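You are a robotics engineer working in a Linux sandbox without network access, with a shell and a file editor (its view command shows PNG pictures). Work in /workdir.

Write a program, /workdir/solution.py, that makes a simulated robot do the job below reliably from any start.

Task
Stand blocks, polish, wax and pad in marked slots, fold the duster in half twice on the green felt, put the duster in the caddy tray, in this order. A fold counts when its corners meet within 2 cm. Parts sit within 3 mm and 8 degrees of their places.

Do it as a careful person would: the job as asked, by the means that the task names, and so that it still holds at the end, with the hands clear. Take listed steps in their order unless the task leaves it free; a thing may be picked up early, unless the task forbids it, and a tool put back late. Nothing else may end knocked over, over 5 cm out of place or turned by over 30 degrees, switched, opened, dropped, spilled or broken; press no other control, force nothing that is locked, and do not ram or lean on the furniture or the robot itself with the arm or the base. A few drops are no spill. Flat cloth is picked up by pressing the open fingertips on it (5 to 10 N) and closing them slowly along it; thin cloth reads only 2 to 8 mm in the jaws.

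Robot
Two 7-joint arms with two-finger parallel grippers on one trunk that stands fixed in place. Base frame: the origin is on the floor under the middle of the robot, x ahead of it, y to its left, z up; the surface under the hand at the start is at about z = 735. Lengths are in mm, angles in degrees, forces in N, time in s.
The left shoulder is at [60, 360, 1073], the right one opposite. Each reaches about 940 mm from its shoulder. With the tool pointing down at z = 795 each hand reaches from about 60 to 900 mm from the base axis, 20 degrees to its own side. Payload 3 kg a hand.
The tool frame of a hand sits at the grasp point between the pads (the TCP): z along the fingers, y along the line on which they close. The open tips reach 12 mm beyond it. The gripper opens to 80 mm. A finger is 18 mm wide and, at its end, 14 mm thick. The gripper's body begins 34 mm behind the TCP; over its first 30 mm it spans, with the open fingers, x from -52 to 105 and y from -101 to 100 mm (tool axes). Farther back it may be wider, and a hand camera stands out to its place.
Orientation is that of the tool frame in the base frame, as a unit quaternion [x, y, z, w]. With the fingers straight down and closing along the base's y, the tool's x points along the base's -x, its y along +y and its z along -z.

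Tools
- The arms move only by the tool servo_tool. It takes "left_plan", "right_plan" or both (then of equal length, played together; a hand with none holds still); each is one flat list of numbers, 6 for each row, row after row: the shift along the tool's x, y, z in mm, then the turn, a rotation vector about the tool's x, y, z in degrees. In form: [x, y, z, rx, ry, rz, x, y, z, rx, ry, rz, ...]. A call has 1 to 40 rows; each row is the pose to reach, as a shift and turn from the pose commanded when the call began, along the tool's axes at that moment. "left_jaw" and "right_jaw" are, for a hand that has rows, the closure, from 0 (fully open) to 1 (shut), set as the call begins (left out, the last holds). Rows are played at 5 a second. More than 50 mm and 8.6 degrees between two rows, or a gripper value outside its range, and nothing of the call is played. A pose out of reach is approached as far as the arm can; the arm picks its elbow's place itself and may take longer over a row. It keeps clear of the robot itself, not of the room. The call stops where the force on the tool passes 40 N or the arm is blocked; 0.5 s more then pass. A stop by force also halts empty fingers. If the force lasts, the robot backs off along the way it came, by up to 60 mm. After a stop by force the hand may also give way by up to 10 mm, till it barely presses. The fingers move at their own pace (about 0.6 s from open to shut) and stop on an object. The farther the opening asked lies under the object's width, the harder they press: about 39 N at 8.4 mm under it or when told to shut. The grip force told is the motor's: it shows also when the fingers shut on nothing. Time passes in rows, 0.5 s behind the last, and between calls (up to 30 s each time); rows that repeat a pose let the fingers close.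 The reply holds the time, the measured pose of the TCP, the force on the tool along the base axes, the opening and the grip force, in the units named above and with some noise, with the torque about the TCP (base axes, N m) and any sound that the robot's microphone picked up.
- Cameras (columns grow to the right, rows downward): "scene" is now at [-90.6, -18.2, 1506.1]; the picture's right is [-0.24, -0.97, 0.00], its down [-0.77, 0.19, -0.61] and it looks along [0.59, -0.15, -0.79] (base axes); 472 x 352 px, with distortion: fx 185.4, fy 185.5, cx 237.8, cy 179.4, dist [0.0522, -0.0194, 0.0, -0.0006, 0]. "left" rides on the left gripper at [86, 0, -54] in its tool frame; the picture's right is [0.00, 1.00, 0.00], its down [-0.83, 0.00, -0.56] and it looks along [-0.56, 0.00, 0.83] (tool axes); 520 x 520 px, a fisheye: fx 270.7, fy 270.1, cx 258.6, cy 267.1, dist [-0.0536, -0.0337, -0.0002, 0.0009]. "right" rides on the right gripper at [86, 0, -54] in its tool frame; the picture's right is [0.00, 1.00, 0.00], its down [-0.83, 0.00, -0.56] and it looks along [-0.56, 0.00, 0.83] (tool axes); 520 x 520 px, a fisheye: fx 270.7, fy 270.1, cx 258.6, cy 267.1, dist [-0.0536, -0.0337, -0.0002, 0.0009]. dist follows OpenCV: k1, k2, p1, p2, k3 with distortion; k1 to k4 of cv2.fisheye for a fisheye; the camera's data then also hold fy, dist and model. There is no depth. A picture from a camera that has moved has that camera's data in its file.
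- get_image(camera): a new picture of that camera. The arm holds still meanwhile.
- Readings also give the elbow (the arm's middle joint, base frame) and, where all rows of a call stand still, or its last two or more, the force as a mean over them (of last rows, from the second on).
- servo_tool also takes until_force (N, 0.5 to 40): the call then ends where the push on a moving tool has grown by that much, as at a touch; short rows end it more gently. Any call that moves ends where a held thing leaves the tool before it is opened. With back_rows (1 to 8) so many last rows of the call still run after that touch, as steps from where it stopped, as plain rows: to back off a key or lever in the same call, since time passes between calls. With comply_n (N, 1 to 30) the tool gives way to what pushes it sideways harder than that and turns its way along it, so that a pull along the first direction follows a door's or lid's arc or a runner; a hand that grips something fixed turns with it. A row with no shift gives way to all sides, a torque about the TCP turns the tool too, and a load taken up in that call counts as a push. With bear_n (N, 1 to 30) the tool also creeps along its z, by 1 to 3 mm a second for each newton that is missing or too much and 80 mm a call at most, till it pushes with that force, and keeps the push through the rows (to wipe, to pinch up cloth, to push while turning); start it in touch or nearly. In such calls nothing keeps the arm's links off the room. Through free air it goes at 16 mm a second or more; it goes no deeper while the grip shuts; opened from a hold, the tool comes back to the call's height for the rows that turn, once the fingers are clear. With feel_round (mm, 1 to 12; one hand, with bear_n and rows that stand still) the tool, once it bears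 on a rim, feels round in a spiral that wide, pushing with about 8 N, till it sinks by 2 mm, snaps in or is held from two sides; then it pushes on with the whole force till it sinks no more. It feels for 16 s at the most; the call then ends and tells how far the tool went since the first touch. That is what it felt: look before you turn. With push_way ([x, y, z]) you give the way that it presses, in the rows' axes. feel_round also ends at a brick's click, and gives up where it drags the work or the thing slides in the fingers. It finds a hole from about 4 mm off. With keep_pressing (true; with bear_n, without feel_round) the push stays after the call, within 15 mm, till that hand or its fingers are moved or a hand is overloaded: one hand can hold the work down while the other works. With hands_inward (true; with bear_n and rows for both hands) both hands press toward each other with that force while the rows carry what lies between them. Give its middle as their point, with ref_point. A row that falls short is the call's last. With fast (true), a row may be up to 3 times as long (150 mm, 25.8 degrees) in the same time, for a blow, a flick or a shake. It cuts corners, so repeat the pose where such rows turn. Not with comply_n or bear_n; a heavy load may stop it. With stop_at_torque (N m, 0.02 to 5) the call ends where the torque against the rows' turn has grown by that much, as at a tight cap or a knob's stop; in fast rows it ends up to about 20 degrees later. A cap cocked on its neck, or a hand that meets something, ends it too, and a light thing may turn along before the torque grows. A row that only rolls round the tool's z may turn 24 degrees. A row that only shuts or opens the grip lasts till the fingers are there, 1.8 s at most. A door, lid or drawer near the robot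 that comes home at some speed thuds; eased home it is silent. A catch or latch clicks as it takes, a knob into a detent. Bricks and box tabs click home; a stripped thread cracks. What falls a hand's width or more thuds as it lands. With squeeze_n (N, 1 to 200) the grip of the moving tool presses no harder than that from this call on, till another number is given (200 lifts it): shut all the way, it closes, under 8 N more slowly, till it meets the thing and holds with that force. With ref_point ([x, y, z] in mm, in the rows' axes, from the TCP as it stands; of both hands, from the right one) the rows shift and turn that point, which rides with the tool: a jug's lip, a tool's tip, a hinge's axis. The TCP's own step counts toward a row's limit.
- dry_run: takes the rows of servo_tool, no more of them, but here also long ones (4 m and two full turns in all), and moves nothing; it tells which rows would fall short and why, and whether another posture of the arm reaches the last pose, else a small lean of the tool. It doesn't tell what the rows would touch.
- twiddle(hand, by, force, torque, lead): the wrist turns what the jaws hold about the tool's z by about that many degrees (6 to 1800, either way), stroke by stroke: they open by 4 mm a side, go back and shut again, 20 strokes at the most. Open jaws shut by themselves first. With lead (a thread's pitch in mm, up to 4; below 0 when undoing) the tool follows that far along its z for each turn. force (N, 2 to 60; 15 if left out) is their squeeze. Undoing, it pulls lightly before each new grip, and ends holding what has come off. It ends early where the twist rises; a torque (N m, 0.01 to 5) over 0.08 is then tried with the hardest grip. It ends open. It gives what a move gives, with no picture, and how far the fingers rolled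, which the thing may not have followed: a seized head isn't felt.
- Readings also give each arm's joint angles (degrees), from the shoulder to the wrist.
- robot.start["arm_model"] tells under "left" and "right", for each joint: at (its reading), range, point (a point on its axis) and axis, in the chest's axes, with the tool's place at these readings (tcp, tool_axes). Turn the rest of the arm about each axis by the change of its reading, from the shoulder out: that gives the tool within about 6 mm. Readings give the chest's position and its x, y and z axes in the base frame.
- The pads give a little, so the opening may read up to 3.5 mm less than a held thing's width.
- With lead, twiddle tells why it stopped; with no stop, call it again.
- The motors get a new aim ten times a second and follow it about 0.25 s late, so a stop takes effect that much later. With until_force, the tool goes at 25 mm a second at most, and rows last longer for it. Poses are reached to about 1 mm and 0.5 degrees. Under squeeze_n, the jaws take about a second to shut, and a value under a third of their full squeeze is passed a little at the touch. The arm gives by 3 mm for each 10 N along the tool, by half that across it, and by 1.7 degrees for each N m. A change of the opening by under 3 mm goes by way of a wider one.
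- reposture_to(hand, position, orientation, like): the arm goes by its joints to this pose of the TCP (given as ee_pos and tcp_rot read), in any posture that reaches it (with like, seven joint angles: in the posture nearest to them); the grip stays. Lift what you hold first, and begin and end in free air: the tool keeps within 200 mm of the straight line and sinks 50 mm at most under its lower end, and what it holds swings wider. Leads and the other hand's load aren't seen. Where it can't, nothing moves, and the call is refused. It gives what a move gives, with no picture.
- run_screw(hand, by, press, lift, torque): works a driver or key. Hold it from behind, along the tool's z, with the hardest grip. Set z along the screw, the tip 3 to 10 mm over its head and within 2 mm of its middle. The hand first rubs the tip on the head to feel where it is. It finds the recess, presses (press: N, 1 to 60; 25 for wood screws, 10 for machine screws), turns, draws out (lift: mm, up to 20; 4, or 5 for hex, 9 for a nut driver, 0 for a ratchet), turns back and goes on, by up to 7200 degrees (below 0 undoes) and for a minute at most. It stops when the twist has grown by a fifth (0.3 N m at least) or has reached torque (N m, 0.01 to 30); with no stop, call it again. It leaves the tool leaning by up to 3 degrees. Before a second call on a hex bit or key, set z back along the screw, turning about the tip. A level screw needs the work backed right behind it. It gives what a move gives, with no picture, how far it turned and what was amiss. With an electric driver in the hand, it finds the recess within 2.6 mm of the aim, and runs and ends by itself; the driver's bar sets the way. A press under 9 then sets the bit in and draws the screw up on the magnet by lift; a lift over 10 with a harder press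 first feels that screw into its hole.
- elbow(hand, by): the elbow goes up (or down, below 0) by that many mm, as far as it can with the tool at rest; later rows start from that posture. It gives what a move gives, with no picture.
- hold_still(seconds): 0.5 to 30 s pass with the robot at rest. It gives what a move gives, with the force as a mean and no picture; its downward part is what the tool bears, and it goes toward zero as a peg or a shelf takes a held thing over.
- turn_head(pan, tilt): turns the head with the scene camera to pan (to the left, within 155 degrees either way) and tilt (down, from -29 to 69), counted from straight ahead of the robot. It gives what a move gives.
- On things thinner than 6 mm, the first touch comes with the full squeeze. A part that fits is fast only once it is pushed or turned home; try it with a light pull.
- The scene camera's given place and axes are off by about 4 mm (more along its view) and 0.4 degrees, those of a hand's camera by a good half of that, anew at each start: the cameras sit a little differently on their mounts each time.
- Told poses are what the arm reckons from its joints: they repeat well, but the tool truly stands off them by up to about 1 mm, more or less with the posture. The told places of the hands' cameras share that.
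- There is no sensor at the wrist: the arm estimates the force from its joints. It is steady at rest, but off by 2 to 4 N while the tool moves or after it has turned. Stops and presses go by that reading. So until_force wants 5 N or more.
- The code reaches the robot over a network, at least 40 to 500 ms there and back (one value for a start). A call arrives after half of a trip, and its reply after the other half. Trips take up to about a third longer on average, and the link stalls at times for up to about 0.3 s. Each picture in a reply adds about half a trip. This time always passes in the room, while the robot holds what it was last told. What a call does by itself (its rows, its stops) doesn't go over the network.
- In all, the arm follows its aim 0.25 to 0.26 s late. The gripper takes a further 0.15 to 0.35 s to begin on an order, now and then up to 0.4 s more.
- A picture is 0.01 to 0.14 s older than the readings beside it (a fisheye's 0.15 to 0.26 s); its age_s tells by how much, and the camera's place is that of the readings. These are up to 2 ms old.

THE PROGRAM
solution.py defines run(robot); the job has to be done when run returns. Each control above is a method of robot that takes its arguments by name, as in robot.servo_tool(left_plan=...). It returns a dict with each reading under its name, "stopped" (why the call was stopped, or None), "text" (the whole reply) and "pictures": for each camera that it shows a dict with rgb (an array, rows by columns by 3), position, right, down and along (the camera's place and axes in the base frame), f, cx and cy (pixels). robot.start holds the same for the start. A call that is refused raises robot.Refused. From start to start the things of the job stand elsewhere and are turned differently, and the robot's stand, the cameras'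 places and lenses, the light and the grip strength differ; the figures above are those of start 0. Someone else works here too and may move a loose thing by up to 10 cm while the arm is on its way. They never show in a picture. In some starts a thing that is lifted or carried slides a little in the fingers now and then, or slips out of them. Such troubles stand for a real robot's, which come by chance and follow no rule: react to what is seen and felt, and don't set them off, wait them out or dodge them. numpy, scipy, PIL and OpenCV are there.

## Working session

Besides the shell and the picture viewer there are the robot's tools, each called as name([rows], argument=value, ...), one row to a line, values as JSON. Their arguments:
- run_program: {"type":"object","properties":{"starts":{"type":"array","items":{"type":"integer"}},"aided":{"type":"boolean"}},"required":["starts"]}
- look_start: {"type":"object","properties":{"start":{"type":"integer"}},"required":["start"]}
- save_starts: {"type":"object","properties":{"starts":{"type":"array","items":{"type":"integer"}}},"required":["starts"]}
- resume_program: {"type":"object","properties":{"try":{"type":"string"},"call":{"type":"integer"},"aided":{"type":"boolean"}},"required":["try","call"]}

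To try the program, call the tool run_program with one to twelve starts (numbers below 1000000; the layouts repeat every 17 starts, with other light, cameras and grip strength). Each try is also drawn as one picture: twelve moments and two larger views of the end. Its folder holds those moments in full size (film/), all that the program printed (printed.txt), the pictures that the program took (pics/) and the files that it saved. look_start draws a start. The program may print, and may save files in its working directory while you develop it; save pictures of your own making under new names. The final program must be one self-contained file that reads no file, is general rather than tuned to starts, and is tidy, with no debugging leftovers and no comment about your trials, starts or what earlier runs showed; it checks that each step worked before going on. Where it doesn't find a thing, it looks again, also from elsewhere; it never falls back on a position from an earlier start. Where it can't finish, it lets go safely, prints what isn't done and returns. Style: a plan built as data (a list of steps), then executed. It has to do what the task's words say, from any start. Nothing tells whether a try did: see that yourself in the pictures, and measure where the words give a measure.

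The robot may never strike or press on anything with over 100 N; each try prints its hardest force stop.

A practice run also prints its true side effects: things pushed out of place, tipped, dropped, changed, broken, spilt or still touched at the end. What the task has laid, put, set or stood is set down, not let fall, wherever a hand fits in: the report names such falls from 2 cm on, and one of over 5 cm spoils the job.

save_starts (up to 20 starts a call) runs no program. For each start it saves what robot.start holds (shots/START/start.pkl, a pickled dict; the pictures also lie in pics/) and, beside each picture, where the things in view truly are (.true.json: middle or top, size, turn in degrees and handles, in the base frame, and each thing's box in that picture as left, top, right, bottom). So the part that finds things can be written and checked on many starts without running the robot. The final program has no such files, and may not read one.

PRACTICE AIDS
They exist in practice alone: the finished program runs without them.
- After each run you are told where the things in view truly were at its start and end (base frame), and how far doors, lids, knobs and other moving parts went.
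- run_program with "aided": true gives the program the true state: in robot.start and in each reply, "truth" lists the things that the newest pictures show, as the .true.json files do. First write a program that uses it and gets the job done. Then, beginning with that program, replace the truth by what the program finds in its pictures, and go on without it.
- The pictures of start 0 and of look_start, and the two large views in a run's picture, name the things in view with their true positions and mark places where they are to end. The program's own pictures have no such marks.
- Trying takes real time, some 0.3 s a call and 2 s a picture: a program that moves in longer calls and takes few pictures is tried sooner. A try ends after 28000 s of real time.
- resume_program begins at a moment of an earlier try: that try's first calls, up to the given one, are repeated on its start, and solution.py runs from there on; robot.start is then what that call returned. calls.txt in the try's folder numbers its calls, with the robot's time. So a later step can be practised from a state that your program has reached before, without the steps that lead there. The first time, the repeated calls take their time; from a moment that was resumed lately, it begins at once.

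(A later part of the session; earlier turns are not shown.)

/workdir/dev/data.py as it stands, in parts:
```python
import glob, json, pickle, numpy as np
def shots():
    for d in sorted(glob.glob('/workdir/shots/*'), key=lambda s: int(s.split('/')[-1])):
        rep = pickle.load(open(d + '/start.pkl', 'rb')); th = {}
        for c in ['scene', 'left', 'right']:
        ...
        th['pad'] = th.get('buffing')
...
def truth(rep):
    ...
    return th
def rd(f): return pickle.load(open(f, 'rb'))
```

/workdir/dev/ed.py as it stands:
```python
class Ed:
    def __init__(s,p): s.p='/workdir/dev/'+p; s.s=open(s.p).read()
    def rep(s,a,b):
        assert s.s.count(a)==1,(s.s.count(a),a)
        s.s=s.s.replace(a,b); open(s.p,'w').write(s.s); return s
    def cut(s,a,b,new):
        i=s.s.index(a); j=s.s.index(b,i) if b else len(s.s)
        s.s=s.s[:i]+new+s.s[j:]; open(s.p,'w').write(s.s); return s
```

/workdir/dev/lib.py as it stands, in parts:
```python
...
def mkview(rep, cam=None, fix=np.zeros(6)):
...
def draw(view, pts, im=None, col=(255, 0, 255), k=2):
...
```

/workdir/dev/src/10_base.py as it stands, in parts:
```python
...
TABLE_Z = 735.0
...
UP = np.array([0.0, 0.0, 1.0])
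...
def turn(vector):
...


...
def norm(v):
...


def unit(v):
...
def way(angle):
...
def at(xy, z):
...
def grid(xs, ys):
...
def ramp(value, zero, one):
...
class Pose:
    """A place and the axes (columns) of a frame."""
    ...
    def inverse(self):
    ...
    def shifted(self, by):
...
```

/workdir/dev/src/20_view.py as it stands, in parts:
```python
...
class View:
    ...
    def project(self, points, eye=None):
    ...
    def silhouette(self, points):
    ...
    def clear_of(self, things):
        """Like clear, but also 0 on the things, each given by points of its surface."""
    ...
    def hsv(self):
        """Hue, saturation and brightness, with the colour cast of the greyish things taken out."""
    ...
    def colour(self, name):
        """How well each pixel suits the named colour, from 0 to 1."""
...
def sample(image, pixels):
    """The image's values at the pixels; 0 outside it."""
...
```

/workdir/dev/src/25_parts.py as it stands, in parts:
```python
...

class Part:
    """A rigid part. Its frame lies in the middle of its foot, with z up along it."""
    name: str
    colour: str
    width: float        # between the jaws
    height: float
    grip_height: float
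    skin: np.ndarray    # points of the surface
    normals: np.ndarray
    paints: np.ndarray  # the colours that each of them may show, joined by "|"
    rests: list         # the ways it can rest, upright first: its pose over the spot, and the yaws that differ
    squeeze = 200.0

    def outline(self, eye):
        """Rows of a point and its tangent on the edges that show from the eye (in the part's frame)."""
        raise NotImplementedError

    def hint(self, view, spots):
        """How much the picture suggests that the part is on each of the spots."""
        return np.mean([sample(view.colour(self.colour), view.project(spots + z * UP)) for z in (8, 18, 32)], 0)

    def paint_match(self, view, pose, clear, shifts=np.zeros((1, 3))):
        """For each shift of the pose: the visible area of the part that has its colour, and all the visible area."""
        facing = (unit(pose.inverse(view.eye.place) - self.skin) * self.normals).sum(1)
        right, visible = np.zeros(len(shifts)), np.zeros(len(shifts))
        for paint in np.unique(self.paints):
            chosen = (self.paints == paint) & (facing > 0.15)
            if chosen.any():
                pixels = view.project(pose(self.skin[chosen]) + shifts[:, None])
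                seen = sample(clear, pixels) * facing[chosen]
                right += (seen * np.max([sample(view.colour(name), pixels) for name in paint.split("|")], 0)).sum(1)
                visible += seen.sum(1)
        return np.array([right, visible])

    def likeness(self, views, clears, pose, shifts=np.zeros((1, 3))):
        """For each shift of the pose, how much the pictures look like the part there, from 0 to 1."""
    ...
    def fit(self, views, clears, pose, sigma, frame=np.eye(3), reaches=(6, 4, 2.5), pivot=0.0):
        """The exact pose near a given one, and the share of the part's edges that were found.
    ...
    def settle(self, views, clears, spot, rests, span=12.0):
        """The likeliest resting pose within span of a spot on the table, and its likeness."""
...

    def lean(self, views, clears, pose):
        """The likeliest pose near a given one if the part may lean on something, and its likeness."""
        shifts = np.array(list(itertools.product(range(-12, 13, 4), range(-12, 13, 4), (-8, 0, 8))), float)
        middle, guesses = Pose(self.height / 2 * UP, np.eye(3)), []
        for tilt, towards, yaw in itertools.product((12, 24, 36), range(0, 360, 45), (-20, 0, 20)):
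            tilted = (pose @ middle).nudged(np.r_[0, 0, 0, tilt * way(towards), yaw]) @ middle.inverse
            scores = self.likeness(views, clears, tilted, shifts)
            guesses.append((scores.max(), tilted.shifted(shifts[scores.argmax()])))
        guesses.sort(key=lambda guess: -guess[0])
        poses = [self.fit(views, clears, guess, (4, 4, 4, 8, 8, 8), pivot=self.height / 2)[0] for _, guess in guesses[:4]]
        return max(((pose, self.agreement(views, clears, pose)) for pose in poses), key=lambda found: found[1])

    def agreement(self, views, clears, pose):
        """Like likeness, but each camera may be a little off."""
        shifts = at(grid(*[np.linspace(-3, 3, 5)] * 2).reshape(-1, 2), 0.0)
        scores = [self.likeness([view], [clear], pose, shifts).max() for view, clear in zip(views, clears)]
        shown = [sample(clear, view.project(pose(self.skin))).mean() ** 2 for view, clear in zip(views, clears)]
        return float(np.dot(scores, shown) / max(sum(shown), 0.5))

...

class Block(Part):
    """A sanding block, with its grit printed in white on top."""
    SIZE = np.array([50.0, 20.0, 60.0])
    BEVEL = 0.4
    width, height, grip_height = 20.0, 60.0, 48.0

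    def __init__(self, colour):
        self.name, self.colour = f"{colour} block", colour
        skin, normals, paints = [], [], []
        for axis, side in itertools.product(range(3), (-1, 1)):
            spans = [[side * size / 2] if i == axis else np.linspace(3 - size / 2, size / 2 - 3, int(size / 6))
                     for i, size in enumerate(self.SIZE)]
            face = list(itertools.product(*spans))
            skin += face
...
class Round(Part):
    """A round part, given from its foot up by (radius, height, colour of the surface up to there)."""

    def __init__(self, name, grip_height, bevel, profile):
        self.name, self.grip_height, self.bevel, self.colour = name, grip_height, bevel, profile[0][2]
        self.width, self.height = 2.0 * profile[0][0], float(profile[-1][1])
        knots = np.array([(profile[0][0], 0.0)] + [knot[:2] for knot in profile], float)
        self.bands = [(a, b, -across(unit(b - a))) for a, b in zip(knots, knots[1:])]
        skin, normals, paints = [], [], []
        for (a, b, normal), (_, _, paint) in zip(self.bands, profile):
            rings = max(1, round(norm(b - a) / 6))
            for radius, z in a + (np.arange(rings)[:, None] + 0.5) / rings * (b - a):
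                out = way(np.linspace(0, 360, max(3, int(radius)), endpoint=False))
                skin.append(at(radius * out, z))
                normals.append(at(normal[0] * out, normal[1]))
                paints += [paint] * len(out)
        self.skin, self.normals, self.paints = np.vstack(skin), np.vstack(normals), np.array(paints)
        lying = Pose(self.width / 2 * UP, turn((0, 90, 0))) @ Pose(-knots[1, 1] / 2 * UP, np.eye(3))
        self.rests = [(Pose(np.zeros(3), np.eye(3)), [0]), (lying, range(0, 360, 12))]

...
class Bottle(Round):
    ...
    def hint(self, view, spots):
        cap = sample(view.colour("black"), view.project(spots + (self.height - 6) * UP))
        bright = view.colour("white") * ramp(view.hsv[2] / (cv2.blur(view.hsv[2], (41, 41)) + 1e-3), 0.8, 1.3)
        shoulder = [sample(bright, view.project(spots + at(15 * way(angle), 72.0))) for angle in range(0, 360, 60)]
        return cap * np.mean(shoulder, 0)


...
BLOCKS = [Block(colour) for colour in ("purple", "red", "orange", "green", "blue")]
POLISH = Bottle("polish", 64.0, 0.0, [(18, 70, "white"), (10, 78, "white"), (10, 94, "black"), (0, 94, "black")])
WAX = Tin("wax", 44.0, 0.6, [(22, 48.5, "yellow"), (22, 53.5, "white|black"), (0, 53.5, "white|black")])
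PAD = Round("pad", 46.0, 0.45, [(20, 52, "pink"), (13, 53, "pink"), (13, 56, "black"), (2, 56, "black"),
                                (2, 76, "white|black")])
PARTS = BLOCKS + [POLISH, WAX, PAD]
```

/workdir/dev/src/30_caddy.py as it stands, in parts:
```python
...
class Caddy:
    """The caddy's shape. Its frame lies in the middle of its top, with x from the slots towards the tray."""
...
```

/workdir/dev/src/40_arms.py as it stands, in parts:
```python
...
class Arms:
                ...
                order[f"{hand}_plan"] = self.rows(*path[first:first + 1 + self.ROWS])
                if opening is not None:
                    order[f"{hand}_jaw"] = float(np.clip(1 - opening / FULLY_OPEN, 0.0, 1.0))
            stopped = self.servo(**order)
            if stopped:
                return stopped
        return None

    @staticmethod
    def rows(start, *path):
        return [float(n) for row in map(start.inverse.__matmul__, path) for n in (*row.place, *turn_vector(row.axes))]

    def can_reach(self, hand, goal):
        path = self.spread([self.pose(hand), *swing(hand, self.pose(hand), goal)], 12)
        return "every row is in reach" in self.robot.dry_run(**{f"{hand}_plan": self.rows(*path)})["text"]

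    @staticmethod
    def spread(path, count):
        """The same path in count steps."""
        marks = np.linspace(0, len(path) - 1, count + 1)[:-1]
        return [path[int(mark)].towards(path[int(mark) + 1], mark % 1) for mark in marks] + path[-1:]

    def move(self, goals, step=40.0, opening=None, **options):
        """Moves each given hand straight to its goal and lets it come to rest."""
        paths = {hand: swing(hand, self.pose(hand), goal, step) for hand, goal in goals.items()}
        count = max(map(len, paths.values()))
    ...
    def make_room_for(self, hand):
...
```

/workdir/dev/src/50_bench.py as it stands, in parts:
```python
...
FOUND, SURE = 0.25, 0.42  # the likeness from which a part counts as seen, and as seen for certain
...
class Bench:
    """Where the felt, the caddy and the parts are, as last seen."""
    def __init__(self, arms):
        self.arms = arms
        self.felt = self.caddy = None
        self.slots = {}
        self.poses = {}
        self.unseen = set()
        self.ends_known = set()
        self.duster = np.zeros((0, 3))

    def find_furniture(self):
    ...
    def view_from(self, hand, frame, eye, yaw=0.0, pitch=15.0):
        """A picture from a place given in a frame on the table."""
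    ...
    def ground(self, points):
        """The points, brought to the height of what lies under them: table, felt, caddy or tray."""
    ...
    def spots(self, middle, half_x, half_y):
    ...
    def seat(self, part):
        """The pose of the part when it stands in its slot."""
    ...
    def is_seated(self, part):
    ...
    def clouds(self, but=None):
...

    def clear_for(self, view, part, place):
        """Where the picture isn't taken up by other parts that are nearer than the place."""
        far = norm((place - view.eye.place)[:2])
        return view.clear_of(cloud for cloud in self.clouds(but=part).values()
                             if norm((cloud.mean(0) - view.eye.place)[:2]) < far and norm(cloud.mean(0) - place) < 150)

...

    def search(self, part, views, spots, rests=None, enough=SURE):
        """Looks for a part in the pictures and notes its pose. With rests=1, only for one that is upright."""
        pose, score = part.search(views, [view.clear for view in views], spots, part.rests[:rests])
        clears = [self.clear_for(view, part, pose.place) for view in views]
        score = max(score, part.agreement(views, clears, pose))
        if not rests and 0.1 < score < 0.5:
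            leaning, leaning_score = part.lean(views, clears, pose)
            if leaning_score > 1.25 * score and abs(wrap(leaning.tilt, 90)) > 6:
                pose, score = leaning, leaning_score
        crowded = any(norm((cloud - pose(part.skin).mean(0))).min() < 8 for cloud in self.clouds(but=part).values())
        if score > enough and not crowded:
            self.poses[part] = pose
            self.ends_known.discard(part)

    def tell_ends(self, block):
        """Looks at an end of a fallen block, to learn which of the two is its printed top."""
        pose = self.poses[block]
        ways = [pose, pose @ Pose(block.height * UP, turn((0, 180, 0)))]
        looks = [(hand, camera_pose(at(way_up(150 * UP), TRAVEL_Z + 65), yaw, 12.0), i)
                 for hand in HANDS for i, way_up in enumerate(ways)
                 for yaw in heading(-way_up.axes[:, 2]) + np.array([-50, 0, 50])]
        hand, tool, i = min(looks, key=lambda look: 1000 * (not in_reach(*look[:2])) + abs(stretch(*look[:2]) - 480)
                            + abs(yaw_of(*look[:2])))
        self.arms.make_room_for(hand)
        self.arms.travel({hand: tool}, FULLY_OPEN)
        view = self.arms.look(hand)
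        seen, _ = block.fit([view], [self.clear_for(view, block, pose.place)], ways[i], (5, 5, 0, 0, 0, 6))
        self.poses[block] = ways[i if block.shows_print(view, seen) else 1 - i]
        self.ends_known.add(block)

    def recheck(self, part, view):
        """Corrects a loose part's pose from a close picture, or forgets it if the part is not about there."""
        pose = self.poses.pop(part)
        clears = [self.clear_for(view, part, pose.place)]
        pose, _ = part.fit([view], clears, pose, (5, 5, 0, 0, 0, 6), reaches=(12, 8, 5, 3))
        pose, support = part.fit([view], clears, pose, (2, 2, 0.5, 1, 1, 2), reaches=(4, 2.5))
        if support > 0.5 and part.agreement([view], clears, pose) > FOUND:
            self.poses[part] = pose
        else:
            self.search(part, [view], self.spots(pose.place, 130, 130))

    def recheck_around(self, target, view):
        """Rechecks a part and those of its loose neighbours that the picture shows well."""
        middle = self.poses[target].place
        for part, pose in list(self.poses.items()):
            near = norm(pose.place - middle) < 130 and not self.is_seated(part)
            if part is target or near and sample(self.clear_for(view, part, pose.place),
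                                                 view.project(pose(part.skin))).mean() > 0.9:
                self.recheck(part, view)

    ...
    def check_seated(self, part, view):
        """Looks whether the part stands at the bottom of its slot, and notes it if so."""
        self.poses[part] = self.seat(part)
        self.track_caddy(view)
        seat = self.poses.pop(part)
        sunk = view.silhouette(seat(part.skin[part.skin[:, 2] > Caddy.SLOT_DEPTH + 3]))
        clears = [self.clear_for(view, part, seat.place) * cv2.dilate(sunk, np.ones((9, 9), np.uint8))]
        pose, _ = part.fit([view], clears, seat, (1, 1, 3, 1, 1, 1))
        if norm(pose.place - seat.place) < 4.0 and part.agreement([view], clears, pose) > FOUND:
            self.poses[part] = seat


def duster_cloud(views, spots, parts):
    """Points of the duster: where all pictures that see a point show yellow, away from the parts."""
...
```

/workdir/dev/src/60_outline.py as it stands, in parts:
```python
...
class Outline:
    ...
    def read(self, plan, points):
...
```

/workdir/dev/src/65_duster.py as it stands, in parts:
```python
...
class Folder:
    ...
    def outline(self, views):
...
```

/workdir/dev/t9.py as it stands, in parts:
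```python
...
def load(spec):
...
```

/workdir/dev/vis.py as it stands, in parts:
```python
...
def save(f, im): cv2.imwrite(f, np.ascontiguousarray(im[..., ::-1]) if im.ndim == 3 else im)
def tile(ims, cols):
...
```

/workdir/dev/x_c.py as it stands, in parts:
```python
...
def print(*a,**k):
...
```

```bash
cd /workdir/dev; cp -r src /tmp/src_080; python3 - <<'E'
from ed import Ed
e=Ed('src/25_parts.py')
e.cut('    def lean(self','    def agreement(','''    def tumble(self, views, clears, place):
        """The likeliest pose, in any attitude, that has the part's mark at about that place, and its likeness."""
        shifts = np.array(list(itertools.product((-6.0, 0.0, 6.0), repeat=3)))
        poses = [Pose(place, axes) @ Pose(-self.mark * UP, np.eye(3)) for axes in self.attitudes]
        for step, keep in ((1.0, 24), (0.5, 8)):
            scores = np.array([self.likeness(views, clears, pose, step * shifts) for pose in poses])
            poses = [poses[i].shifted(step * shifts[scores[i].argmax()]) for i in np.argsort(-scores.max(1))[:keep]]
        poses = [self.fit(views, clears, pose, (5, 5, 5, 10, 10, 10), reaches=(7, 6, 4, 2.5), pivot=self.height / 2)[0]
                 for pose in poses]
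        return max(((pose, self.agreement(views, clears, pose)) for pose in poses), key=lambda found: found[1])

    def marks(self, views, spots, count=4):
        """The places over a grid of spots at which the pictures most agree on a small patch of the part's mark."""
        points = spots[::2, ::2, None] + np.arange(8.0, 90.0, 8.0)[:, None] * UP
        total, weight = 0.0, 0.7
        for view in views:
            pixels = view.project(points)
            seen = sample(view.clear, pixels)
            total, weight = total + seen * sample(self.marking(view), pixels), weight + seen
        filled = (total / weight) ** 2
        patches = ndimage.gaussian_filter(filled, 1.0, mode="constant") - 0.7 * ndimage.gaussian_filter(filled, (5, 5, 1))
        for _ in range(count):
            place = points[np.unravel_index(patches.argmax(), patches.shape)]
            patches[norm(points - place) < 35] = -1.0
            yield place

''')
e.rep('''    squeeze = 200.0
''','''    attitudes: list     # axes, evenly spread over all that look different
    mark: float         # the height of its point that is easiest to spot
    squeeze = 200.0
''')
e.rep('''    def paint_match(''','''    def marking(self, view):
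        """How much each pixel looks like the part's mark."""
        return view.colour(self.colour)

    def paint_match(''')
e.rep('''class Part:
''','''def leanings(most, step=18):
    """Axes whose z leans every way by up to that angle."""
    return [turn(at(tilt * way(towards), 0.0)) for tilt in range(0, most + 1, step)
            for towards in np.linspace(0, 360, int(1 + 360 / step * np.sin(np.radians(tilt))), endpoint=False)]


class Part:
''')
e.rep("width, height, grip_height = 20.0, 60.0, 48.0\n","width, height, grip_height, mark = 20.0, 60.0, 48.0, 30.0\n    attitudes = [axes @ turn((90, 0, 0)) @ turn((0, roll, 0)) for axes in leanings(90) for roll in range(0, 180, 18)]\n")
e.rep('''colour of the surface up to there)."""
''','''colour of the surface up to there)."""
    attitudes = leanings(120, 15)
''')
e.rep("self.width, self.height = 2.0 * profile[0][0], float(profile[-1][1])","self.width, self.height, self.mark = 2.0 * profile[0][0], float(profile[-1][1]), mark")
e.rep("name, grip_height, bevel, profile):","name, grip_height, mark, bevel, profile):")
e.rep('"polish", 64.0, 0.0,','"polish", 64.0, 86.0, 0.0,').rep('"wax", 44.0, 0.6','"wax", 44.0, 24.0, 0.6').rep('"pad", 46.0, 0.45','"pad", 46.0, 26.0, 0.45')
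e.rep('''    def hint(self, view, spots):
        cap = sample(view.colour("black"), view.project(spots + (self.height - 6) * UP))
        bright = view.colour("white") * ramp(view.hsv[2] / (cv2.blur(view.hsv[2], (41, 41)) + 1e-3), 0.8, 1.3)
''','''    @staticmethod
    def bright(view):
        return view.colour("white") * ramp(view.hsv[2] / (cv2.blur(view.hsv[2], (41, 41)) + 1e-3), 0.8, 1.3)

    def marking(self, view):
        return view.colour("black") * cv2.dilate(self.bright(view), np.ones((41, 41), np.uint8))

    def hint(self, view, spots):
        cap, bright = sample(view.colour("black"), view.project(spots + (self.height - 6) * UP)), self.bright(view)
''')
E
cat > t10.py <<'E'
from lib import *
import pickle,sys,time
S=pickle.load(open('/tmp/sets.pkl','rb'))
def mkb(s):
    b=Bench(None); b.felt=Pose(s['felt'][0],turn(s['felt'][1])); b.caddy=Pose(s['caddy'][0],turn(s['caddy'][1]))
    b.slots=dict(zip([p.name for p in PARTS],Caddy.SLOTS+[h for h,_ in Caddy.HOLES])); b.poses={p:b.seat(p) for p in PARTS if p.name in s['seated']}
    return b
if __name__=='__main__':
  for i in (map(int,sys.argv[1:]) if sys.argv[1:] else range(len(S))):
    s=S[i]; b=mkb(s); name,c,tilt,yaw=s['odd']; part=next(p for p in PARTS if p.name==name)
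    views=[mkview(rd(f)) for f in s['files']][:5]; spots=b.spots(b.felt.place,360,520); t0=time.time()
    ms=list(part.marks(views,spots)); t1=time.time()
    print(i,s['odd'],[int(norm(m-c)) for m in ms],end=' ')
    m=min(ms,key=lambda m:norm(m-c))
    vs=sorted(views,key=lambda v:norm(v.eye.place-m)-1000*sample(v.clear,v.project(m)))[:3]
    pose,sc=part.tumble(vs,[b.clear_for(v,part,m) for v in vs],m)
    print('score %.2f off'%sc,(pose(part.height/2*UP)-c).round(),'tilt %d'%pose.tilt,'%.1f %.1fs'%(t1-t0,time.time()-t1))
E
python3 t10.py
```

```text
0 ('red block', [627.0, -6.0, 747.0], 90, -30.0) [15, 25, 50, 31] score 0.65 off [ 1. -0.  0.] tilt 89 0.2 2.3s
1 ('polish', [538.0, 5.0, 928.0], 15, 74.0) [255, 261, 154, 237] score 0.23 off [ -80.    6. -169.] tilt 35 0.1 0.9s
2 ('purple block', [397.0, -4.0, 747.0], 90, 173.0) [14, 50, 31, 33] score 0.68 off [ 0.  1. -0.] tilt 87 0.1 2.3s
3 ('red block', [371.0, -58.0, 746.0], 95, 0.0) [18, 23, 53, 32] score 0.69 off [ 0. -1.  2.] tilt 88 0.1 2.3s
4 ('red block', [433.0, -92.0, 747.0], 90, -47.0) [14, 49, 33, 31] score 0.67 off [ 1. -2.  2.] tilt 90 0.1 2.3s
5 ('red block', [448.0, -95.0, 747.0], 90, -179.0) [14, 49, 31, 35] score 0.71 off [ 1. -3.  1.] tilt 90 0.1 2.3s
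6 ('green block', [400.0, -267.0, 747.0], 90, -92.0) [17, 57, 22, 91] score 0.44 off [ 1. -5.  3.] tilt 108 0.1 2.3s
7 ('red block', [428.0, -98.0, 747.0], 90, -28.0) [17, 25, 52, 29] score 0.67 off [ 1.  1. -1.] tilt 87 0.1 2.4s
8 ('red block', [428.0, -98.0, 747.0], 90, -28.0) [14, 28, 32, 36] score 0.70 off [1. 1. 1.] tilt 89 0.1 2.4s
9 ('orange block', [549.0, -194.0, 747.0], 90, -15.0) [17, 20, 43, 53] score 0.68 off [0. 1. 3.] tilt 86 0.1 2.4s
10 ('green block', [400.0, -267.0, 747.0], 90, -92.0) [17, 21, 46, 68] score 0.59 off [ 1. -0.  1.] tilt 89 0.2 2.3s
11 ('polish', [349.0, -424.0, 821.0], 90, 178.0) [274, 518, 357, 539] score 0.26 off [-168.  248.  -80.] tilt 35 0.1 0.9s
12 ('green block', [421.0, -382.0, 799.0], 0, -90.0) [15, 29, 72, 51] score 0.56 off [-0. -1.  0.] tilt 1 0.1 2.3s
13 ('green block', [473.0, -381.0, 788.0], 60, -94.0) [13, 65, 49, 34] score 0.33 off [ 1. -1. -1.] tilt 62 0.1 2.5s
14 ('blue block', [514.0, -129.0, 762.0], 90, 165.0) [7, 37, 36, 41] score 0.67 off [ 0. -0.  2.] tilt 89 0.2 2.7s
15 ('green block', [473.0, -405.0, 779.0], 90, -26.0) [22, 19, 66, 57] score 0.45 off [ 2. -3. -4.] tilt 59 0.2 2.7s
16 ('polish', [559.0, -138.0, 755.0], 90, -31.0) [273, 286, 299, 368] score 0.29 off [-255.   57.   24.] tilt 70 0.2 1.1s
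17 ('green block', [487.0, -216.0, 762.0], 90, 125.0) [5, 37, 41, 41] score 0.64 off [ 0. -1.  1.] tilt 89 0.1 2.6s
18 ('purple block', [592.0, -538.0, 765.0], 90, -171.0) [9, 35, 43, 95] score 0.48 off [-1. -2. -1.] tilt 88 0.1 2.5s
19 ('green block', [487.0, -216.0, 762.0], 90, 125.0) [5, 33, 38, 41] score 0.66 off [ 1. -1. -1.] tilt 89 0.2 2.4s
20 ('orange block', [333.0, 85.0, 745.0], 90, -147.0) [14, 48, 33, 31] score 0.69 off [-2.  0.  1.] tilt 89 0.1 2.3s
21 ('polish', [585.0, 72.0, 755.0], 90, -63.0) [40, 428, 38, 323] score 0.16 off [19. 20. 12.] tilt 126 0.1 0.9s
22 ('polish', [551.0, -288.0, 755.0], 90, -1.0) [432, 210, 44, 231] score 0.71 off [-0. -0.  1.] tilt 90 0.1 0.9s
23 ('blue block', [406.0, -273.0, 762.0], 90, -86.0) [7, 42, 30, 77] score 0.73 off [-1.  1.  2.] tilt 89 0.1 2.5s
24 ('polish', [404.0, -360.0, 806.0], 27, 25.0) [251, 492, 167, 464] score 0.21 off [-164.    6.  -61.] tilt 74 0.2 1.1s
25 ('purple block', [405.0, -354.0, 760.0], 90, 89.0) [11, 27, 39, 45] score 0.52 off [ 1. -0.  1.] tilt 89 0.2 2.6s
```

```bash
cd /workdir/dev; python3 - <<'E'
from t10 import *
ims=[]
for i in (11,16,21,22,24):
    s=S[i]; c=np.array(s['odd'][1]); views=[mkview(rd(f)) for f in s['files']][:5]
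    vs=sorted(views,key=lambda v:norm(v.eye.place-c)-1000*sample(v.clear,v.project(c)))[:3]
    print(i,[float(sample(v.clear,v.project(c))) for v in views])
    for v in vs:
        u,w=np.clip(v.project(c).astype(int),70,449)
        ims+=[cv2.resize(x[w-70:w+70,u-70:u+70],(210,210)) for x in (v.rgb,(POLISH.marking(v)*255).astype(np.uint8))]
save('/tmp/m.png',tile(ims,6))
E
```

```text
11 [0.0, 0.0, 0.0, 1.0, 0.0]
16 [1.0, 1.0, 1.0, 1.0, 1.0]
21 [0.0, 1.0, 1.0, 1.0, 1.0]
22 [1.0, 1.0, 1.0, 1.0, 1.0]
24 [0.0, 0.0, 1.0, 1.0, 1.0]
```

View /tmp/m.png

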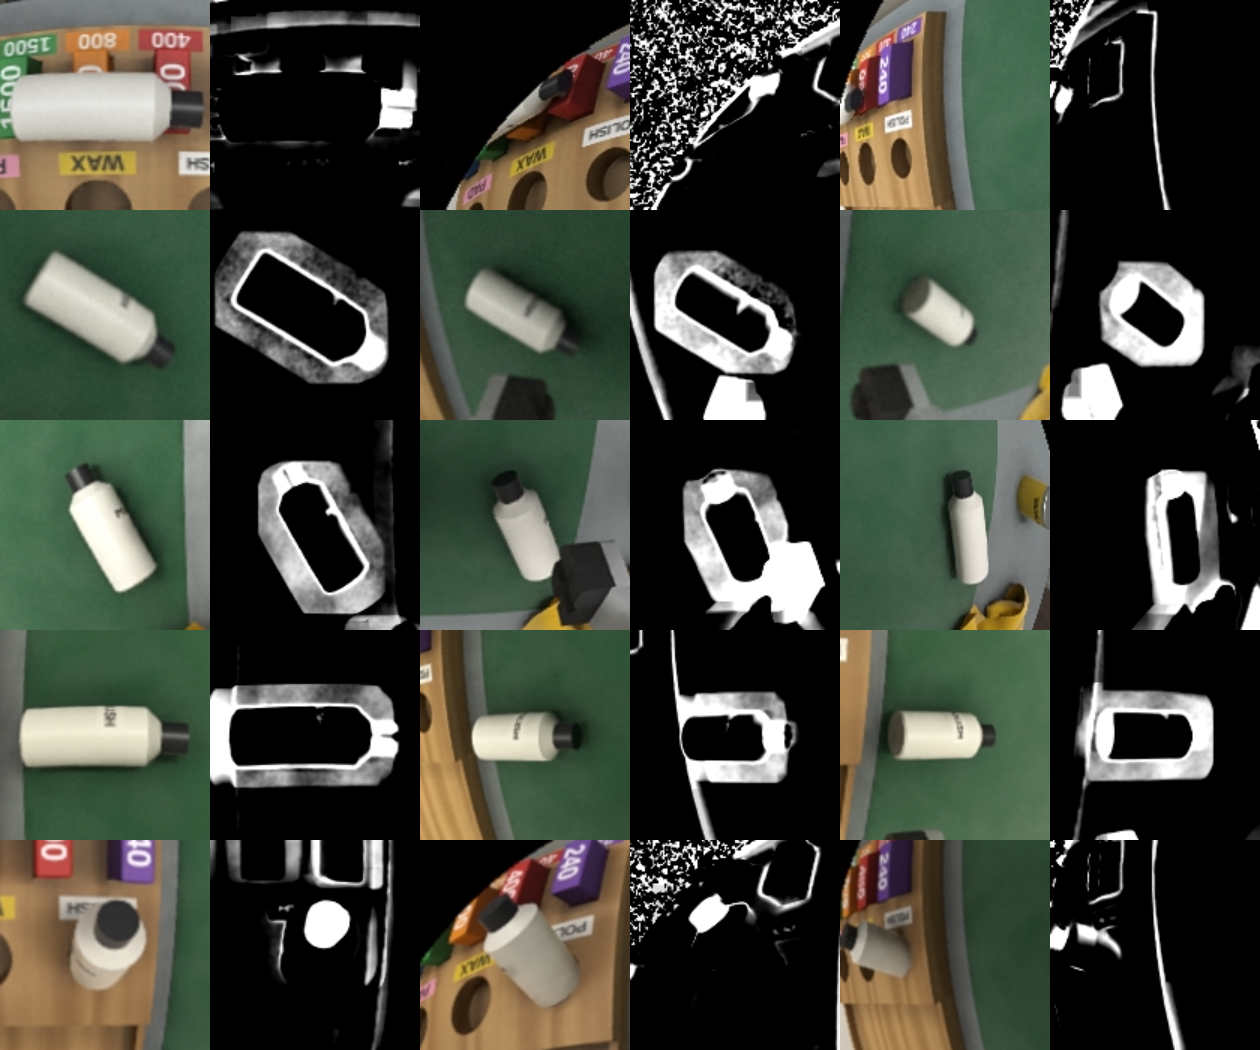

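```bash
cd /workdir/dev; python3 - <<'E'
from lib import *
import glob
R=[]
for d in sorted(glob.glob('/workdir/runs/080_*')+glob.glob('/workdir/runs/060_*')):
    for f in sorted(glob.glob(d+'/p0[01]*view_from.pkl'))+sorted(glob.glob(d+'/p1[0-4]*view_from.pkl')):
        r=rd(f); t=truth(r).get('polish'); v=mkview(r); fe=truth(r).get('felt')
        if not t or not fe or t['tilt']>5: continue
        P=Pose(np.array(t['centre'])-47*UP,np.eye(3)); pts=POLISH.skin[(POLISH.paints=='white')&((unit(P.inverse(v.eye.place)-POLISH.skin)*POLISH.normals).sum(1)>.3)]
        px=v.project(P(pts)); px=px[sample(v.clear,px)>.9]
        tp=v.project(at(np.array(fe['centre'][:2])+grid(np.arange(-150,150,10),(-197,200,230,260)).reshape(-1,2),735)); tp=tp[sample(v.clear,tp)>.9]
        if len(px)<20 or len(tp)<10: continue
        w=lambda p:np.median(sample(v.hsv[1]*np.cos(np.radians(v.hsv[0]-45)),p))
        R.append([w(px),w(tp),np.median(sample(v.hsv[0],px)),np.median(sample(v.hsv[1],px))])
R=np.array(R); print(len(R)); print(np.percentile(R,(0,3,20,50,80,97,100),0))
E
```

```text
Traceback (most recent call last):
  File "<stdin>", line 10, in <module>
KeyError: 'centre'
```

```bash
cd /workdir/dev; python3 - <<'E'
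from lib import *
import glob,re
R=[]
for d in sorted(glob.glob('/workdir/runs/080_*')+glob.glob('/workdir/runs/060_*')):
    fe=np.array(re.search(r'measure_caddy \(\) -> True \(P\(\[(.*?)\]',open(d+'/log.txt').read()).group(1).split(),float)
    for f in sorted(glob.glob(d+'/p0[01]*view_from.pkl'))+sorted(glob.glob(d+'/p1[0-4]*view_from.pkl')):
        r=rd(f); t=truth(r).get('polish'); v=mkview(r)
        if not t or t['tilt']>5: continue
        P=Pose(np.array(t['centre'])-47*UP,np.eye(3)); pts=POLISH.skin[(POLISH.paints=='white')&((unit(P.inverse(v.eye.place)-POLISH.skin)*POLISH.normals).sum(1)>.3)]
        px=v.project(P(pts)); px=px[sample(v.clear,px)>.9]
        tp=v.project(at(fe[:2]+grid(np.arange(-150,150,10),(-197,200,230,260)).reshape(-1,2),735)); tp=tp[sample(v.clear,tp)>.9]
        if len(px)<20 or len(tp)<10: continue
        w=lambda p:np.median(sample(v.hsv[1]*np.cos(np.radians(v.hsv[0]-45)),p))
        R.append([w(px),w(tp),np.median(sample(v.hsv[0],px)),np.median(sample(v.hsv[1],px))])
R=np.array(R); print(len(R)); print(np.percentile(R,(0,3,20,50,80,97,100),0))
E
```

```text
86
[[  0.    -0.08  23.79   0.02]
 [  0.01  -0.08  24.9    0.02]
 [  0.03  -0.07  29.9    0.04]
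 [  0.04  -0.06  37.45   0.05]
 [  0.05  -0.05  63.43   0.06]
 [  0.09  -0.02 157.79   0.1 ]
 [  0.22   0.42 232.32   0.22]]
```

```bash
cd /workdir/dev; python3 - <<'E'
from ed import Ed
e=Ed('src/25_parts.py')
e.cut('    @staticmethod\n    def bright(view)','        shoulder = ','''    def marking(self, view):
        hue, saturation, _ = view.hsv
        return view.colour("white") * ramp(saturation * np.cos(np.radians(hue - 45)), -0.02, 0.015)

    def hint(self, view, spots):
        cap = sample(view.colour("black"), view.project(spots + (self.height - 6) * UP))
        bright = view.colour("white") * ramp(view.hsv[2] / (cv2.blur(view.hsv[2], (41, 41)) + 1e-3), 0.8, 1.3)
''')
e.rep("self.width, self.height, self.mark = 2.0 * profile[0][0], float(profile[-1][1]), mark","self.width, self.height, self.middle = 2.0 * profile[0][0], float(profile[-1][1]), profile[0][1] / 2")
e.rep("name, grip_height, mark, bevel, profile):","name, grip_height, bevel, profile):")
e.rep('"polish", 64.0, 86.0, 0.0,','"polish", 64.0, 0.0,').rep('"wax", 44.0, 24.0, 0.6','"wax", 44.0, 0.6').rep('"pad", 46.0, 26.0, 0.45','"pad", 46.0, 0.45')
e.rep("mark: float         # the height of its point that is easiest to spot","middle: float       # the height of the middle of its body")
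e.rep("grip_height, mark =","grip_height, middle =").rep("-self.mark * UP","-self.middle * UP").rep("Pose(-knots[1, 1] / 2 * UP","Pose(-self.middle * UP")
e.rep("the part's mark at about","the part's middle at about").rep("How much each pixel looks like the part's mark.","How much each pixel looks like the part's body.")
e.cut('    def marks(self','    def agreement(','''    def lumps(self, views, spots, count=4):
        """The places over a grid of spots at which the pictures most agree on a small lump of the part's colour."""
        points = at(spots[::2, ::2, None], TABLE_Z) + np.arange(-28.0, 120.0, 8.0)[:, None] * UP
        total, weight = 0.0, 0.7
        for view in views:
            pixels = view.project(points)
            seen = sample(view.clear, pixels)
            total, weight = total + seen * sample(self.marking(view), pixels), weight + seen
        filled = (total / weight) ** 2
        lumps = ndimage.gaussian_filter(filled, 1.0) - 0.9 * ndimage.gaussian_filter(filled, (5, 5, 1))
        lumps[points[..., 2] < spots[::2, ::2, 2:] + 4] = -1.0
        for _ in range(count):
            place = points[np.unravel_index(lumps.argmax(), lumps.shape)]
            lumps[norm((points - place) * (1, 1, 0.6)) < 35] = -1.0
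            yield place

''')
E
sed -i 's/part.marks/part.lumps/' t10.py; python3 t10.py
```

```text
0 ('red block', [627.0, -6.0, 747.0], 90, -30.0) [10, 28, 51, 58] score 0.65 off [ 1. -0.  0.] tilt 89 0.2 2.4s
1 ('polish', [538.0, 5.0, 928.0], 15, 74.0) [371, 245, 271, 211] score 0.26 off [-188.   79.  -54.] tilt 16 0.1 0.9s
2 ('purple block', [397.0, -4.0, 747.0], 90, 173.0) [16, 29, 33, 60] score 0.68 off [ 0.  1. -1.] tilt 87 0.1 2.4s
3 ('red block', [371.0, -58.0, 746.0], 95, 0.0) [7, 43, 36, 33] score 0.69 off [ 0. -1.  2.] tilt 88 0.1 2.4s
4 ('red block', [433.0, -92.0, 747.0], 90, -47.0) [16, 52, 36, 31] score 0.67 off [ 1. -2.  2.] tilt 90 0.1 2.4s
5 ('red block', [448.0, -95.0, 747.0], 90, -179.0) [16, 29, 35, 60] score 0.71 off [ 1. -3.  1.] tilt 90 0.2 2.4s
6 ('green block', [400.0, -267.0, 747.0], 90, -92.0) [9, 36, 128, 38] score 0.45 off [ 1. -6.  2.] tilt 108 0.1 2.3s
7 ('red block', [428.0, -98.0, 747.0], 90, -28.0) [19, 24, 58, 31] score 0.66 off [ 1.  1. -1.] tilt 88 0.1 2.3s
8 ('red block', [428.0, -98.0, 747.0], 90, -28.0) [4, 32, 33, 41] score 0.70 off [1. 1. 1.] tilt 89 0.2 2.3s
9 ('orange block', [549.0, -194.0, 747.0], 90, -15.0) [16, 19, 108, 51] score 0.68 off [0. 1. 3.] tilt 86 0.2 2.3s
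10 ('green block', [400.0, -267.0, 747.0], 90, -92.0) [8, 34, 47, 64] score 0.59 off [ 1. -0.  1.] tilt 89 0.2 2.4s
11 ('polish', [349.0, -424.0, 821.0], 90, 178.0) [316, 363, 236, 269] score 0.36 off [-74. 205.  34.] tilt 20 0.2 0.9s
12 ('green block', [421.0, -382.0, 799.0], 0, -90.0) [22, 32, 78, 53] score 0.51 off [-0. -7. -6.] tilt 12 0.2 2.4s
13 ('green block', [473.0, -381.0, 788.0], 60, -94.0) [15, 67, 31, 32] score 0.33 off [ 1. -1. -1.] tilt 61 0.2 2.4s
14 ('blue block', [514.0, -129.0, 762.0], 90, 165.0) [9, 38, 32, 52] score 0.67 off [ 0. -0.  2.] tilt 89 0.2 2.5s
15 ('green block', [473.0, -405.0, 779.0], 90, -26.0) [13, 25, 76, 52] score 0.50 off [ 1. -1. -1.] tilt 87 0.2 2.5s
16 ('polish', [559.0, -138.0, 755.0], 90, -31.0) [16, 265, 26, 249] score 0.36 off [ 7.  7. -2.] tilt 121 0.2 1.0s
17 ('green block', [487.0, -216.0, 762.0], 90, 125.0) [5, 37, 43, 91] score 0.64 off [ 0. -1.  1.] tilt 89 0.1 2.4s
18 ('purple block', [592.0, -538.0, 765.0], 90, -171.0) [12, 45, 39, 97] score 0.48 off [-1. -2. -1.] tilt 89 0.2 2.5s
19 ('green block', [487.0, -216.0, 762.0], 90, 125.0) [5, 30, 43, 142] score 0.66 off [ 1. -1. -1.] tilt 89 0.2 2.5s
20 ('orange block', [333.0, 85.0, 745.0], 90, -147.0) [10, 109, 57, 488] score 0.69 off [-2.  0.  1.] tilt 89 0.2 2.5s
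21 ('polish', [585.0, 72.0, 755.0], 90, -63.0) [32, 9, 334, 364] score 0.63 off [-1. -1.  1.] tilt 90 0.2 1.0s
22 ('polish', [551.0, -288.0, 755.0], 90, -1.0) [28, 20, 226, 195] score 0.43 off [ -1. -16.   5.] tilt 80 0.2 1.0s
23 ('blue block', [406.0, -273.0, 762.0], 90, -86.0) [23, 27, 39, 72] score 0.55 off [ -0. -11.  -7.] tilt 87 0.1 2.5s
24 ('polish', [404.0, -360.0, 806.0], 27, 25.0) [31, 269, 331, 207] score 0.62 off [ 0. -1.  0.] tilt 26 0.2 1.0s
25 ('purple block', [405.0, -354.0, 760.0], 90, 89.0) [9, 36, 59, 120] score 0.52 off [ 1. -0.  1.] tilt 89 0.2 2.4s
```

```bash
cd /workdir/dev; python3 - <<'E'
from ed import Ed
e=Ed('src/25_parts.py')
e.cut('    def search(self','class Block(','''    def search(self, views, spots):
        """The likeliest upright pose on a grid of spots, and its likeness."""
        clears = [view.clear for view in views]
        seen = [sample(view.clear, view.project(spots + 30 * UP)) for view in views]
        hints = sum(self.hint(view, spots) * shown for view, shown in zip(views, seen)) / (sum(seen) + 0.5)
        hints = ndimage.gaussian_filter(hints, 1.5)
        found = []
        while len(found) < (4 if len(self.rests[0][1]) > 1 else 12) and not any(score > 0.55 for _, score in found):
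            spot = spots[np.unravel_index(hints.argmax(), hints.shape)]
            hints[norm(spots - spot) < 20] = 0
            found.append(self.settle(views, clears, spot, self.rests[:1]))
        return max(found, key=lambda match: match[1])


''')
e=Ed('src/50_bench.py')
e.rep("        self.ends_known = set()\n","        self.ends_known = set()\n        self.refuted = []\n")
e.cut('    def clear_for(self','    def tell_ends(','''    def clear_for(self, view, part, pose):
        """Where the picture doesn't show things that would hide the part at this pose: other parts and the caddy."""
        eye, points = view.eye.place, pose(part.skin)
        clear = self.clear_at(view, part, points.mean(0))
        at_rim = points + (eye - points) * ((Caddy.TOP_Z - points[:, 2:]) / (eye[2] - points[:, 2:]))
        hidden = (points[:, 2] < Caddy.TOP_Z + 3) & (self.ground(at_rim)[:, 2] == Caddy.TOP_Z)
        if hidden.mean() < 0.15 or hidden.all():
            return clear * (not hidden.all())
        return clear * cv2.dilate(view.silhouette(points[~hidden]), np.ones((9, 9), np.uint8))

    def clear_at(self, view, part, place):
        """Where the picture isn't taken up by other parts that are nearer than the place."""
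        far = norm(place - view.eye.place)
        return view.clear_of(cloud for cloud in self.clouds(but=part).values()
                             if norm(cloud.mean(0) - view.eye.place) < far and norm(cloud.mean(0) - place) < 150)

    def survey(self):
        """Looks over the table for all loose parts, from further places while one isn't seen."""
        rounds = [[("left", (-150, 290, 290)), ("left", (20, 220, 290)), ("right", (-90, 40, 280))],
                  [("right", (10, -170, 260)), ("right", (-150, -230, 270)), ("right", (-70, -380, 270))],
                  [("right", (40, 100, 210)), ("left", (-180, 170, 210)), ("left", (-30, 360, 210))]]
        missing = [part for part in PARTS if not self.is_seated(part)]
        spots, views = self.spots(self.felt.place, 360, 520), []
        for part in missing:
            self.poses.pop(part, None)
        for stations, enough in zip(rounds, (0.5, SURE, FOUND)):
            for hand, eye in stations:
                self.arms.make_room_for(hand)
                views.append(self.view_from(hand, self.felt, eye))
            for (find, least), part in itertools.product(((self.search, 0.5), (self.hunt, enough)), missing):
                if part not in self.poses:
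                    self.note(part, *find(part, views, spots), least)
            self.unseen = set(PARTS) - set(self.poses)
            if not self.unseen:
                break
        self.duster = duster_cloud(views, spots, self.clouds().values())

    def note(self, part, pose, likeness, enough):
        if likeness > enough:
            self.poses[part] = pose
            self.ends_known.discard(part)

    def credit(self, part, views, pose):
        """The likeness of a pose; less where a close look has refuted it, and none where the part couldn't rest."""
        points, others = pose(part.skin), np.vstack([np.zeros((0, 3)), *self.clouds(but=part).values()])
        middle, lowest = points.mean(0), points[:, 2].min()
        under = np.vstack([self.ground(points), others, self.duster])
        if (norm(others - middle).min(initial=99) < 8 or lowest < TABLE_Z - 7
                or lowest > under[norm((under - middle)[:, :2]) < 45, 2].max() + 8):
            return 0.0
        doubts = sum(other is part and norm(place - middle) < 20 for other, place in self.refuted)
        return 0.8 ** doubts * part.agreement(views, [self.clear_for(view, part, pose) for view in views], pose)

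    def search(self, part, views, spots):
        """The likeliest upright pose of a part, and its likeness."""
        pose, _ = part.search(views, spots)
        return pose, self.credit(part, views, pose)

    def hunt(self, part, views, spots):
        """The likeliest pose of a part that may lie or lean anywhere, and its likeness."""
        found = []
        for rise, place in itertools.product((None, 0, -14, 14), list(part.lumps(views, spots))):
            near = sorted(views, key=lambda view: norm(view.eye.place - place)
                          - 1000 * sample(view.clear, view.project(place)))[:3]
            clears = [self.clear_at(view, part, place) for view in near]
            pose, _ = (part.settle(near, clears, self.ground(place), part.rests, 16.0) if rise is None
                       else part.tumble(near, clears, place + rise * UP))
            found.append((pose, self.credit(part, near, pose) * (1.0 if rise is None else 0.88)))
            if found[-1][1] > 0.55:
                break
        return max(found, key=lambda match: match[1])

''')
e.rep("[self.clear_for(view, block, pose.place)]","[self.clear_for(view, block, pose)]")
e.rep("        clears = [self.clear_for(view, part, pose.place)]\n","        clears, middle = [self.clear_for(view, part, pose)], pose(part.skin).mean(0)\n")
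e.rep("            self.search(part, [view], self.spots(pose.place, 130, 130))\n","            self.refuted.append((part, middle))\n            self.note(part, *self.search(part, [view], self.spots(middle, 130, 130)), SURE)\n")
e.rep("""sample(self.clear_for(view, part, pose.place),
                                                 view.project(pose(part.skin))).mean() > 0.9:""","sample(self.clear_for(view, part, pose), view.project(pose(part.skin))).mean() > 0.9:")
e.cut("        sunk = view.silhouette(","        pose, _ = part.fit([view], clears, seat","        clears = [self.clear_for(view, part, seat)]\n")
E
python3 - <<'E'
import re
s=open('/workdir/dev/t10.py').read()
s=s[:s.index('    ms=list')]+'''    print(i,s['odd'],end=' ')
    for fn in (b.search,b.hunt):
        pose,sc=fn(part,views,spots)
        print('| %.2f'%sc,(pose(part.height/2*UP)-c).round().astype(int),'t%d'%pose.tilt,end=' ')
    print('%.0fs'%(time.time()-t0))
'''
open('/workdir/dev/t10.py','w').write(s)
E
python3 t10.py
```

```text
0 ('red block', [627.0, -6.0, 747.0], 90, -30.0) | 0.21 [-16 -10  20] t0 | 0.67 [0 0 0] t89 2s
1 ('polish', [538.0, 5.0, 928.0], 15, 74.0) | 0.19 [-265  -68 -146] t0 | 0.25 [-196 -124 -175] t89 13s
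2 ('purple block', [397.0, -4.0, 747.0], 90, 173.0) | 0.23 [-4  3 20] t0 | 0.68 [0 1 0] t89 1s
3 ('red block', [371.0, -58.0, 746.0], 95, 0.0) | 0.28 [ 6 12 21] t0 | 0.68 [ 0 -1 -1] t89 1s
4 ('red block', [433.0, -92.0, 747.0], 90, -47.0) | 0.26 [ 8  6 20] t0 | 0.72 [ 1 -2  0] t89 1s
5 ('red block', [448.0, -95.0, 747.0], 90, -179.0) | 0.23 [ 6  3 20] t0 | 0.71 [ 1 -3  0] t89 1s
6 ('green block', [400.0, -267.0, 747.0], 90, -92.0) | 0.25 [ 0  8 20] t0 | 0.56 [1 0 0] t89 1s
7 ('red block', [428.0, -98.0, 747.0], 90, -28.0) | 0.28 [ 2 15 20] t0 | 0.67 [1 1 0] t89 1s
8 ('red block', [428.0, -98.0, 747.0], 90, -28.0) | 0.19 [ 3 16 20] t0 | 0.72 [1 1 0] t89 1s
9 ('orange block', [549.0, -194.0, 747.0], 90, -15.0) | 0.20 [-4  3 20] t0 | 0.64 [0 1 0] t89 1s
10 ('green block', [400.0, -267.0, 747.0], 90, -92.0) | 0.23 [ 1 15 20] t0 | 0.59 [1 0 0] t89 1s
11 ('polish', [349.0, -424.0, 821.0], 90, 178.0) | 0.21 [-194  -88  -39] t0 | 0.25 [-99 298 -42] t45 12s
12 ('green block', [421.0, -382.0, 799.0], 0, -90.0) | 0.58 [ 0 -1  0] t0 | 0.56 [ 0 -1  0] t0 1s
13 ('green block', [473.0, -381.0, 788.0], 60, -94.0) | 0.17 [-7 -1 11] t0 | 0.29 [-17   8  46] t159 27s
14 ('blue block', [514.0, -129.0, 762.0], 90, 165.0) | 0.42 [2 2 5] t0 | 0.67 [1 0 0] t89 1s
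15 ('green block', [473.0, -405.0, 779.0], 90, -26.0) | 0.25 [-10  11  20] t0 | 0.49 [ 1 -1  0] t89 30s
16 ('polish', [559.0, -138.0, 755.0], 90, -31.0) | 0.17 [-298   78   27] t0 | 0.66 [ 1 -1  0] t89 1s
17 ('green block', [487.0, -216.0, 762.0], 90, 125.0) | 0.36 [2 6 5] t0 | 0.63 [ 0 -1  0] t89 1s
18 ('purple block', [592.0, -538.0, 765.0], 90, -171.0) | 0.18 [-3  6  6] t0 | 0.42 [-1 -2 -1] t89 34s
19 ('green block', [487.0, -216.0, 762.0], 90, 125.0) | 0.31 [5 1 5] t0 | 0.64 [ 1 -1  0] t89 1s
20 ('orange block', [333.0, 85.0, 745.0], 90, -147.0) | 0.27 [ 1 -3 20] t0 | 0.70 [-2  0  0] t89 1s
21 ('polish', [585.0, 72.0, 755.0], 90, -63.0) | 0.17 [-333 -132   27] t0 | 0.64 [-1 -1  0] t89 1s
22 ('polish', [551.0, -288.0, 755.0], 90, -1.0) | 0.24 [-266  -61   27] t0 | 0.71 [0 0 0] t89 1s
23 ('blue block', [406.0, -273.0, 762.0], 90, -86.0) | 0.31 [5 0 5] t0 | 0.73 [-1 -1  0] t89 1s
24 ('polish', [404.0, -360.0, 806.0], 27, 25.0) | 0.19 [-140  270  -24] t0 | 0.55 [ 0 -1  0] t26 10s
25 ('purple block', [405.0, -354.0, 760.0], 90, 89.0) | 0.22 [-4 -4  5] t0 | 0.58 [1 0 0] t89 1s
```

```bash
cd /workdir/dev; python3 - <<'E'
from t10 import *
ims=[]
for i in (13,15,18):
    s=S[i]; b=mkb(s); c=np.array(s['odd'][1]); views=[mkview(rd(f)) for f in s['files']][:5]; part=next(p for p in PARTS if p.name==s['odd'][0])
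    vs=sorted(views,key=lambda v:norm(v.eye.place-c)-1000*sample(v.clear,v.project(c)))[:3]
    pose,sc=part.tumble(vs,[b.clear_at(v,part,c) for v in vs],c); print(sc,b.credit(part,vs,pose))
    for v in vs:
        u,w=np.clip(v.project(c).astype(int),50,469)*2
        im=draw(v,pose(part.outline(pose.inverse(v.eye.place))[::2,:3]))
        m=cv2.resize((part.marking(v)*200+55*b.clear_for(v,part,pose)).astype(np.uint8),None,fx=2,fy=2)
        ims+=[x[w-100:w+100,u-100:u+100] for x in (im,m)]
save('/tmp/m.png',tile(ims,6))
E
```

```text
0.33297007832228037 0.3330825579491498
0.49530919732861 0.4967023920284826
0.4793016639570394 0.4793016639570394
```

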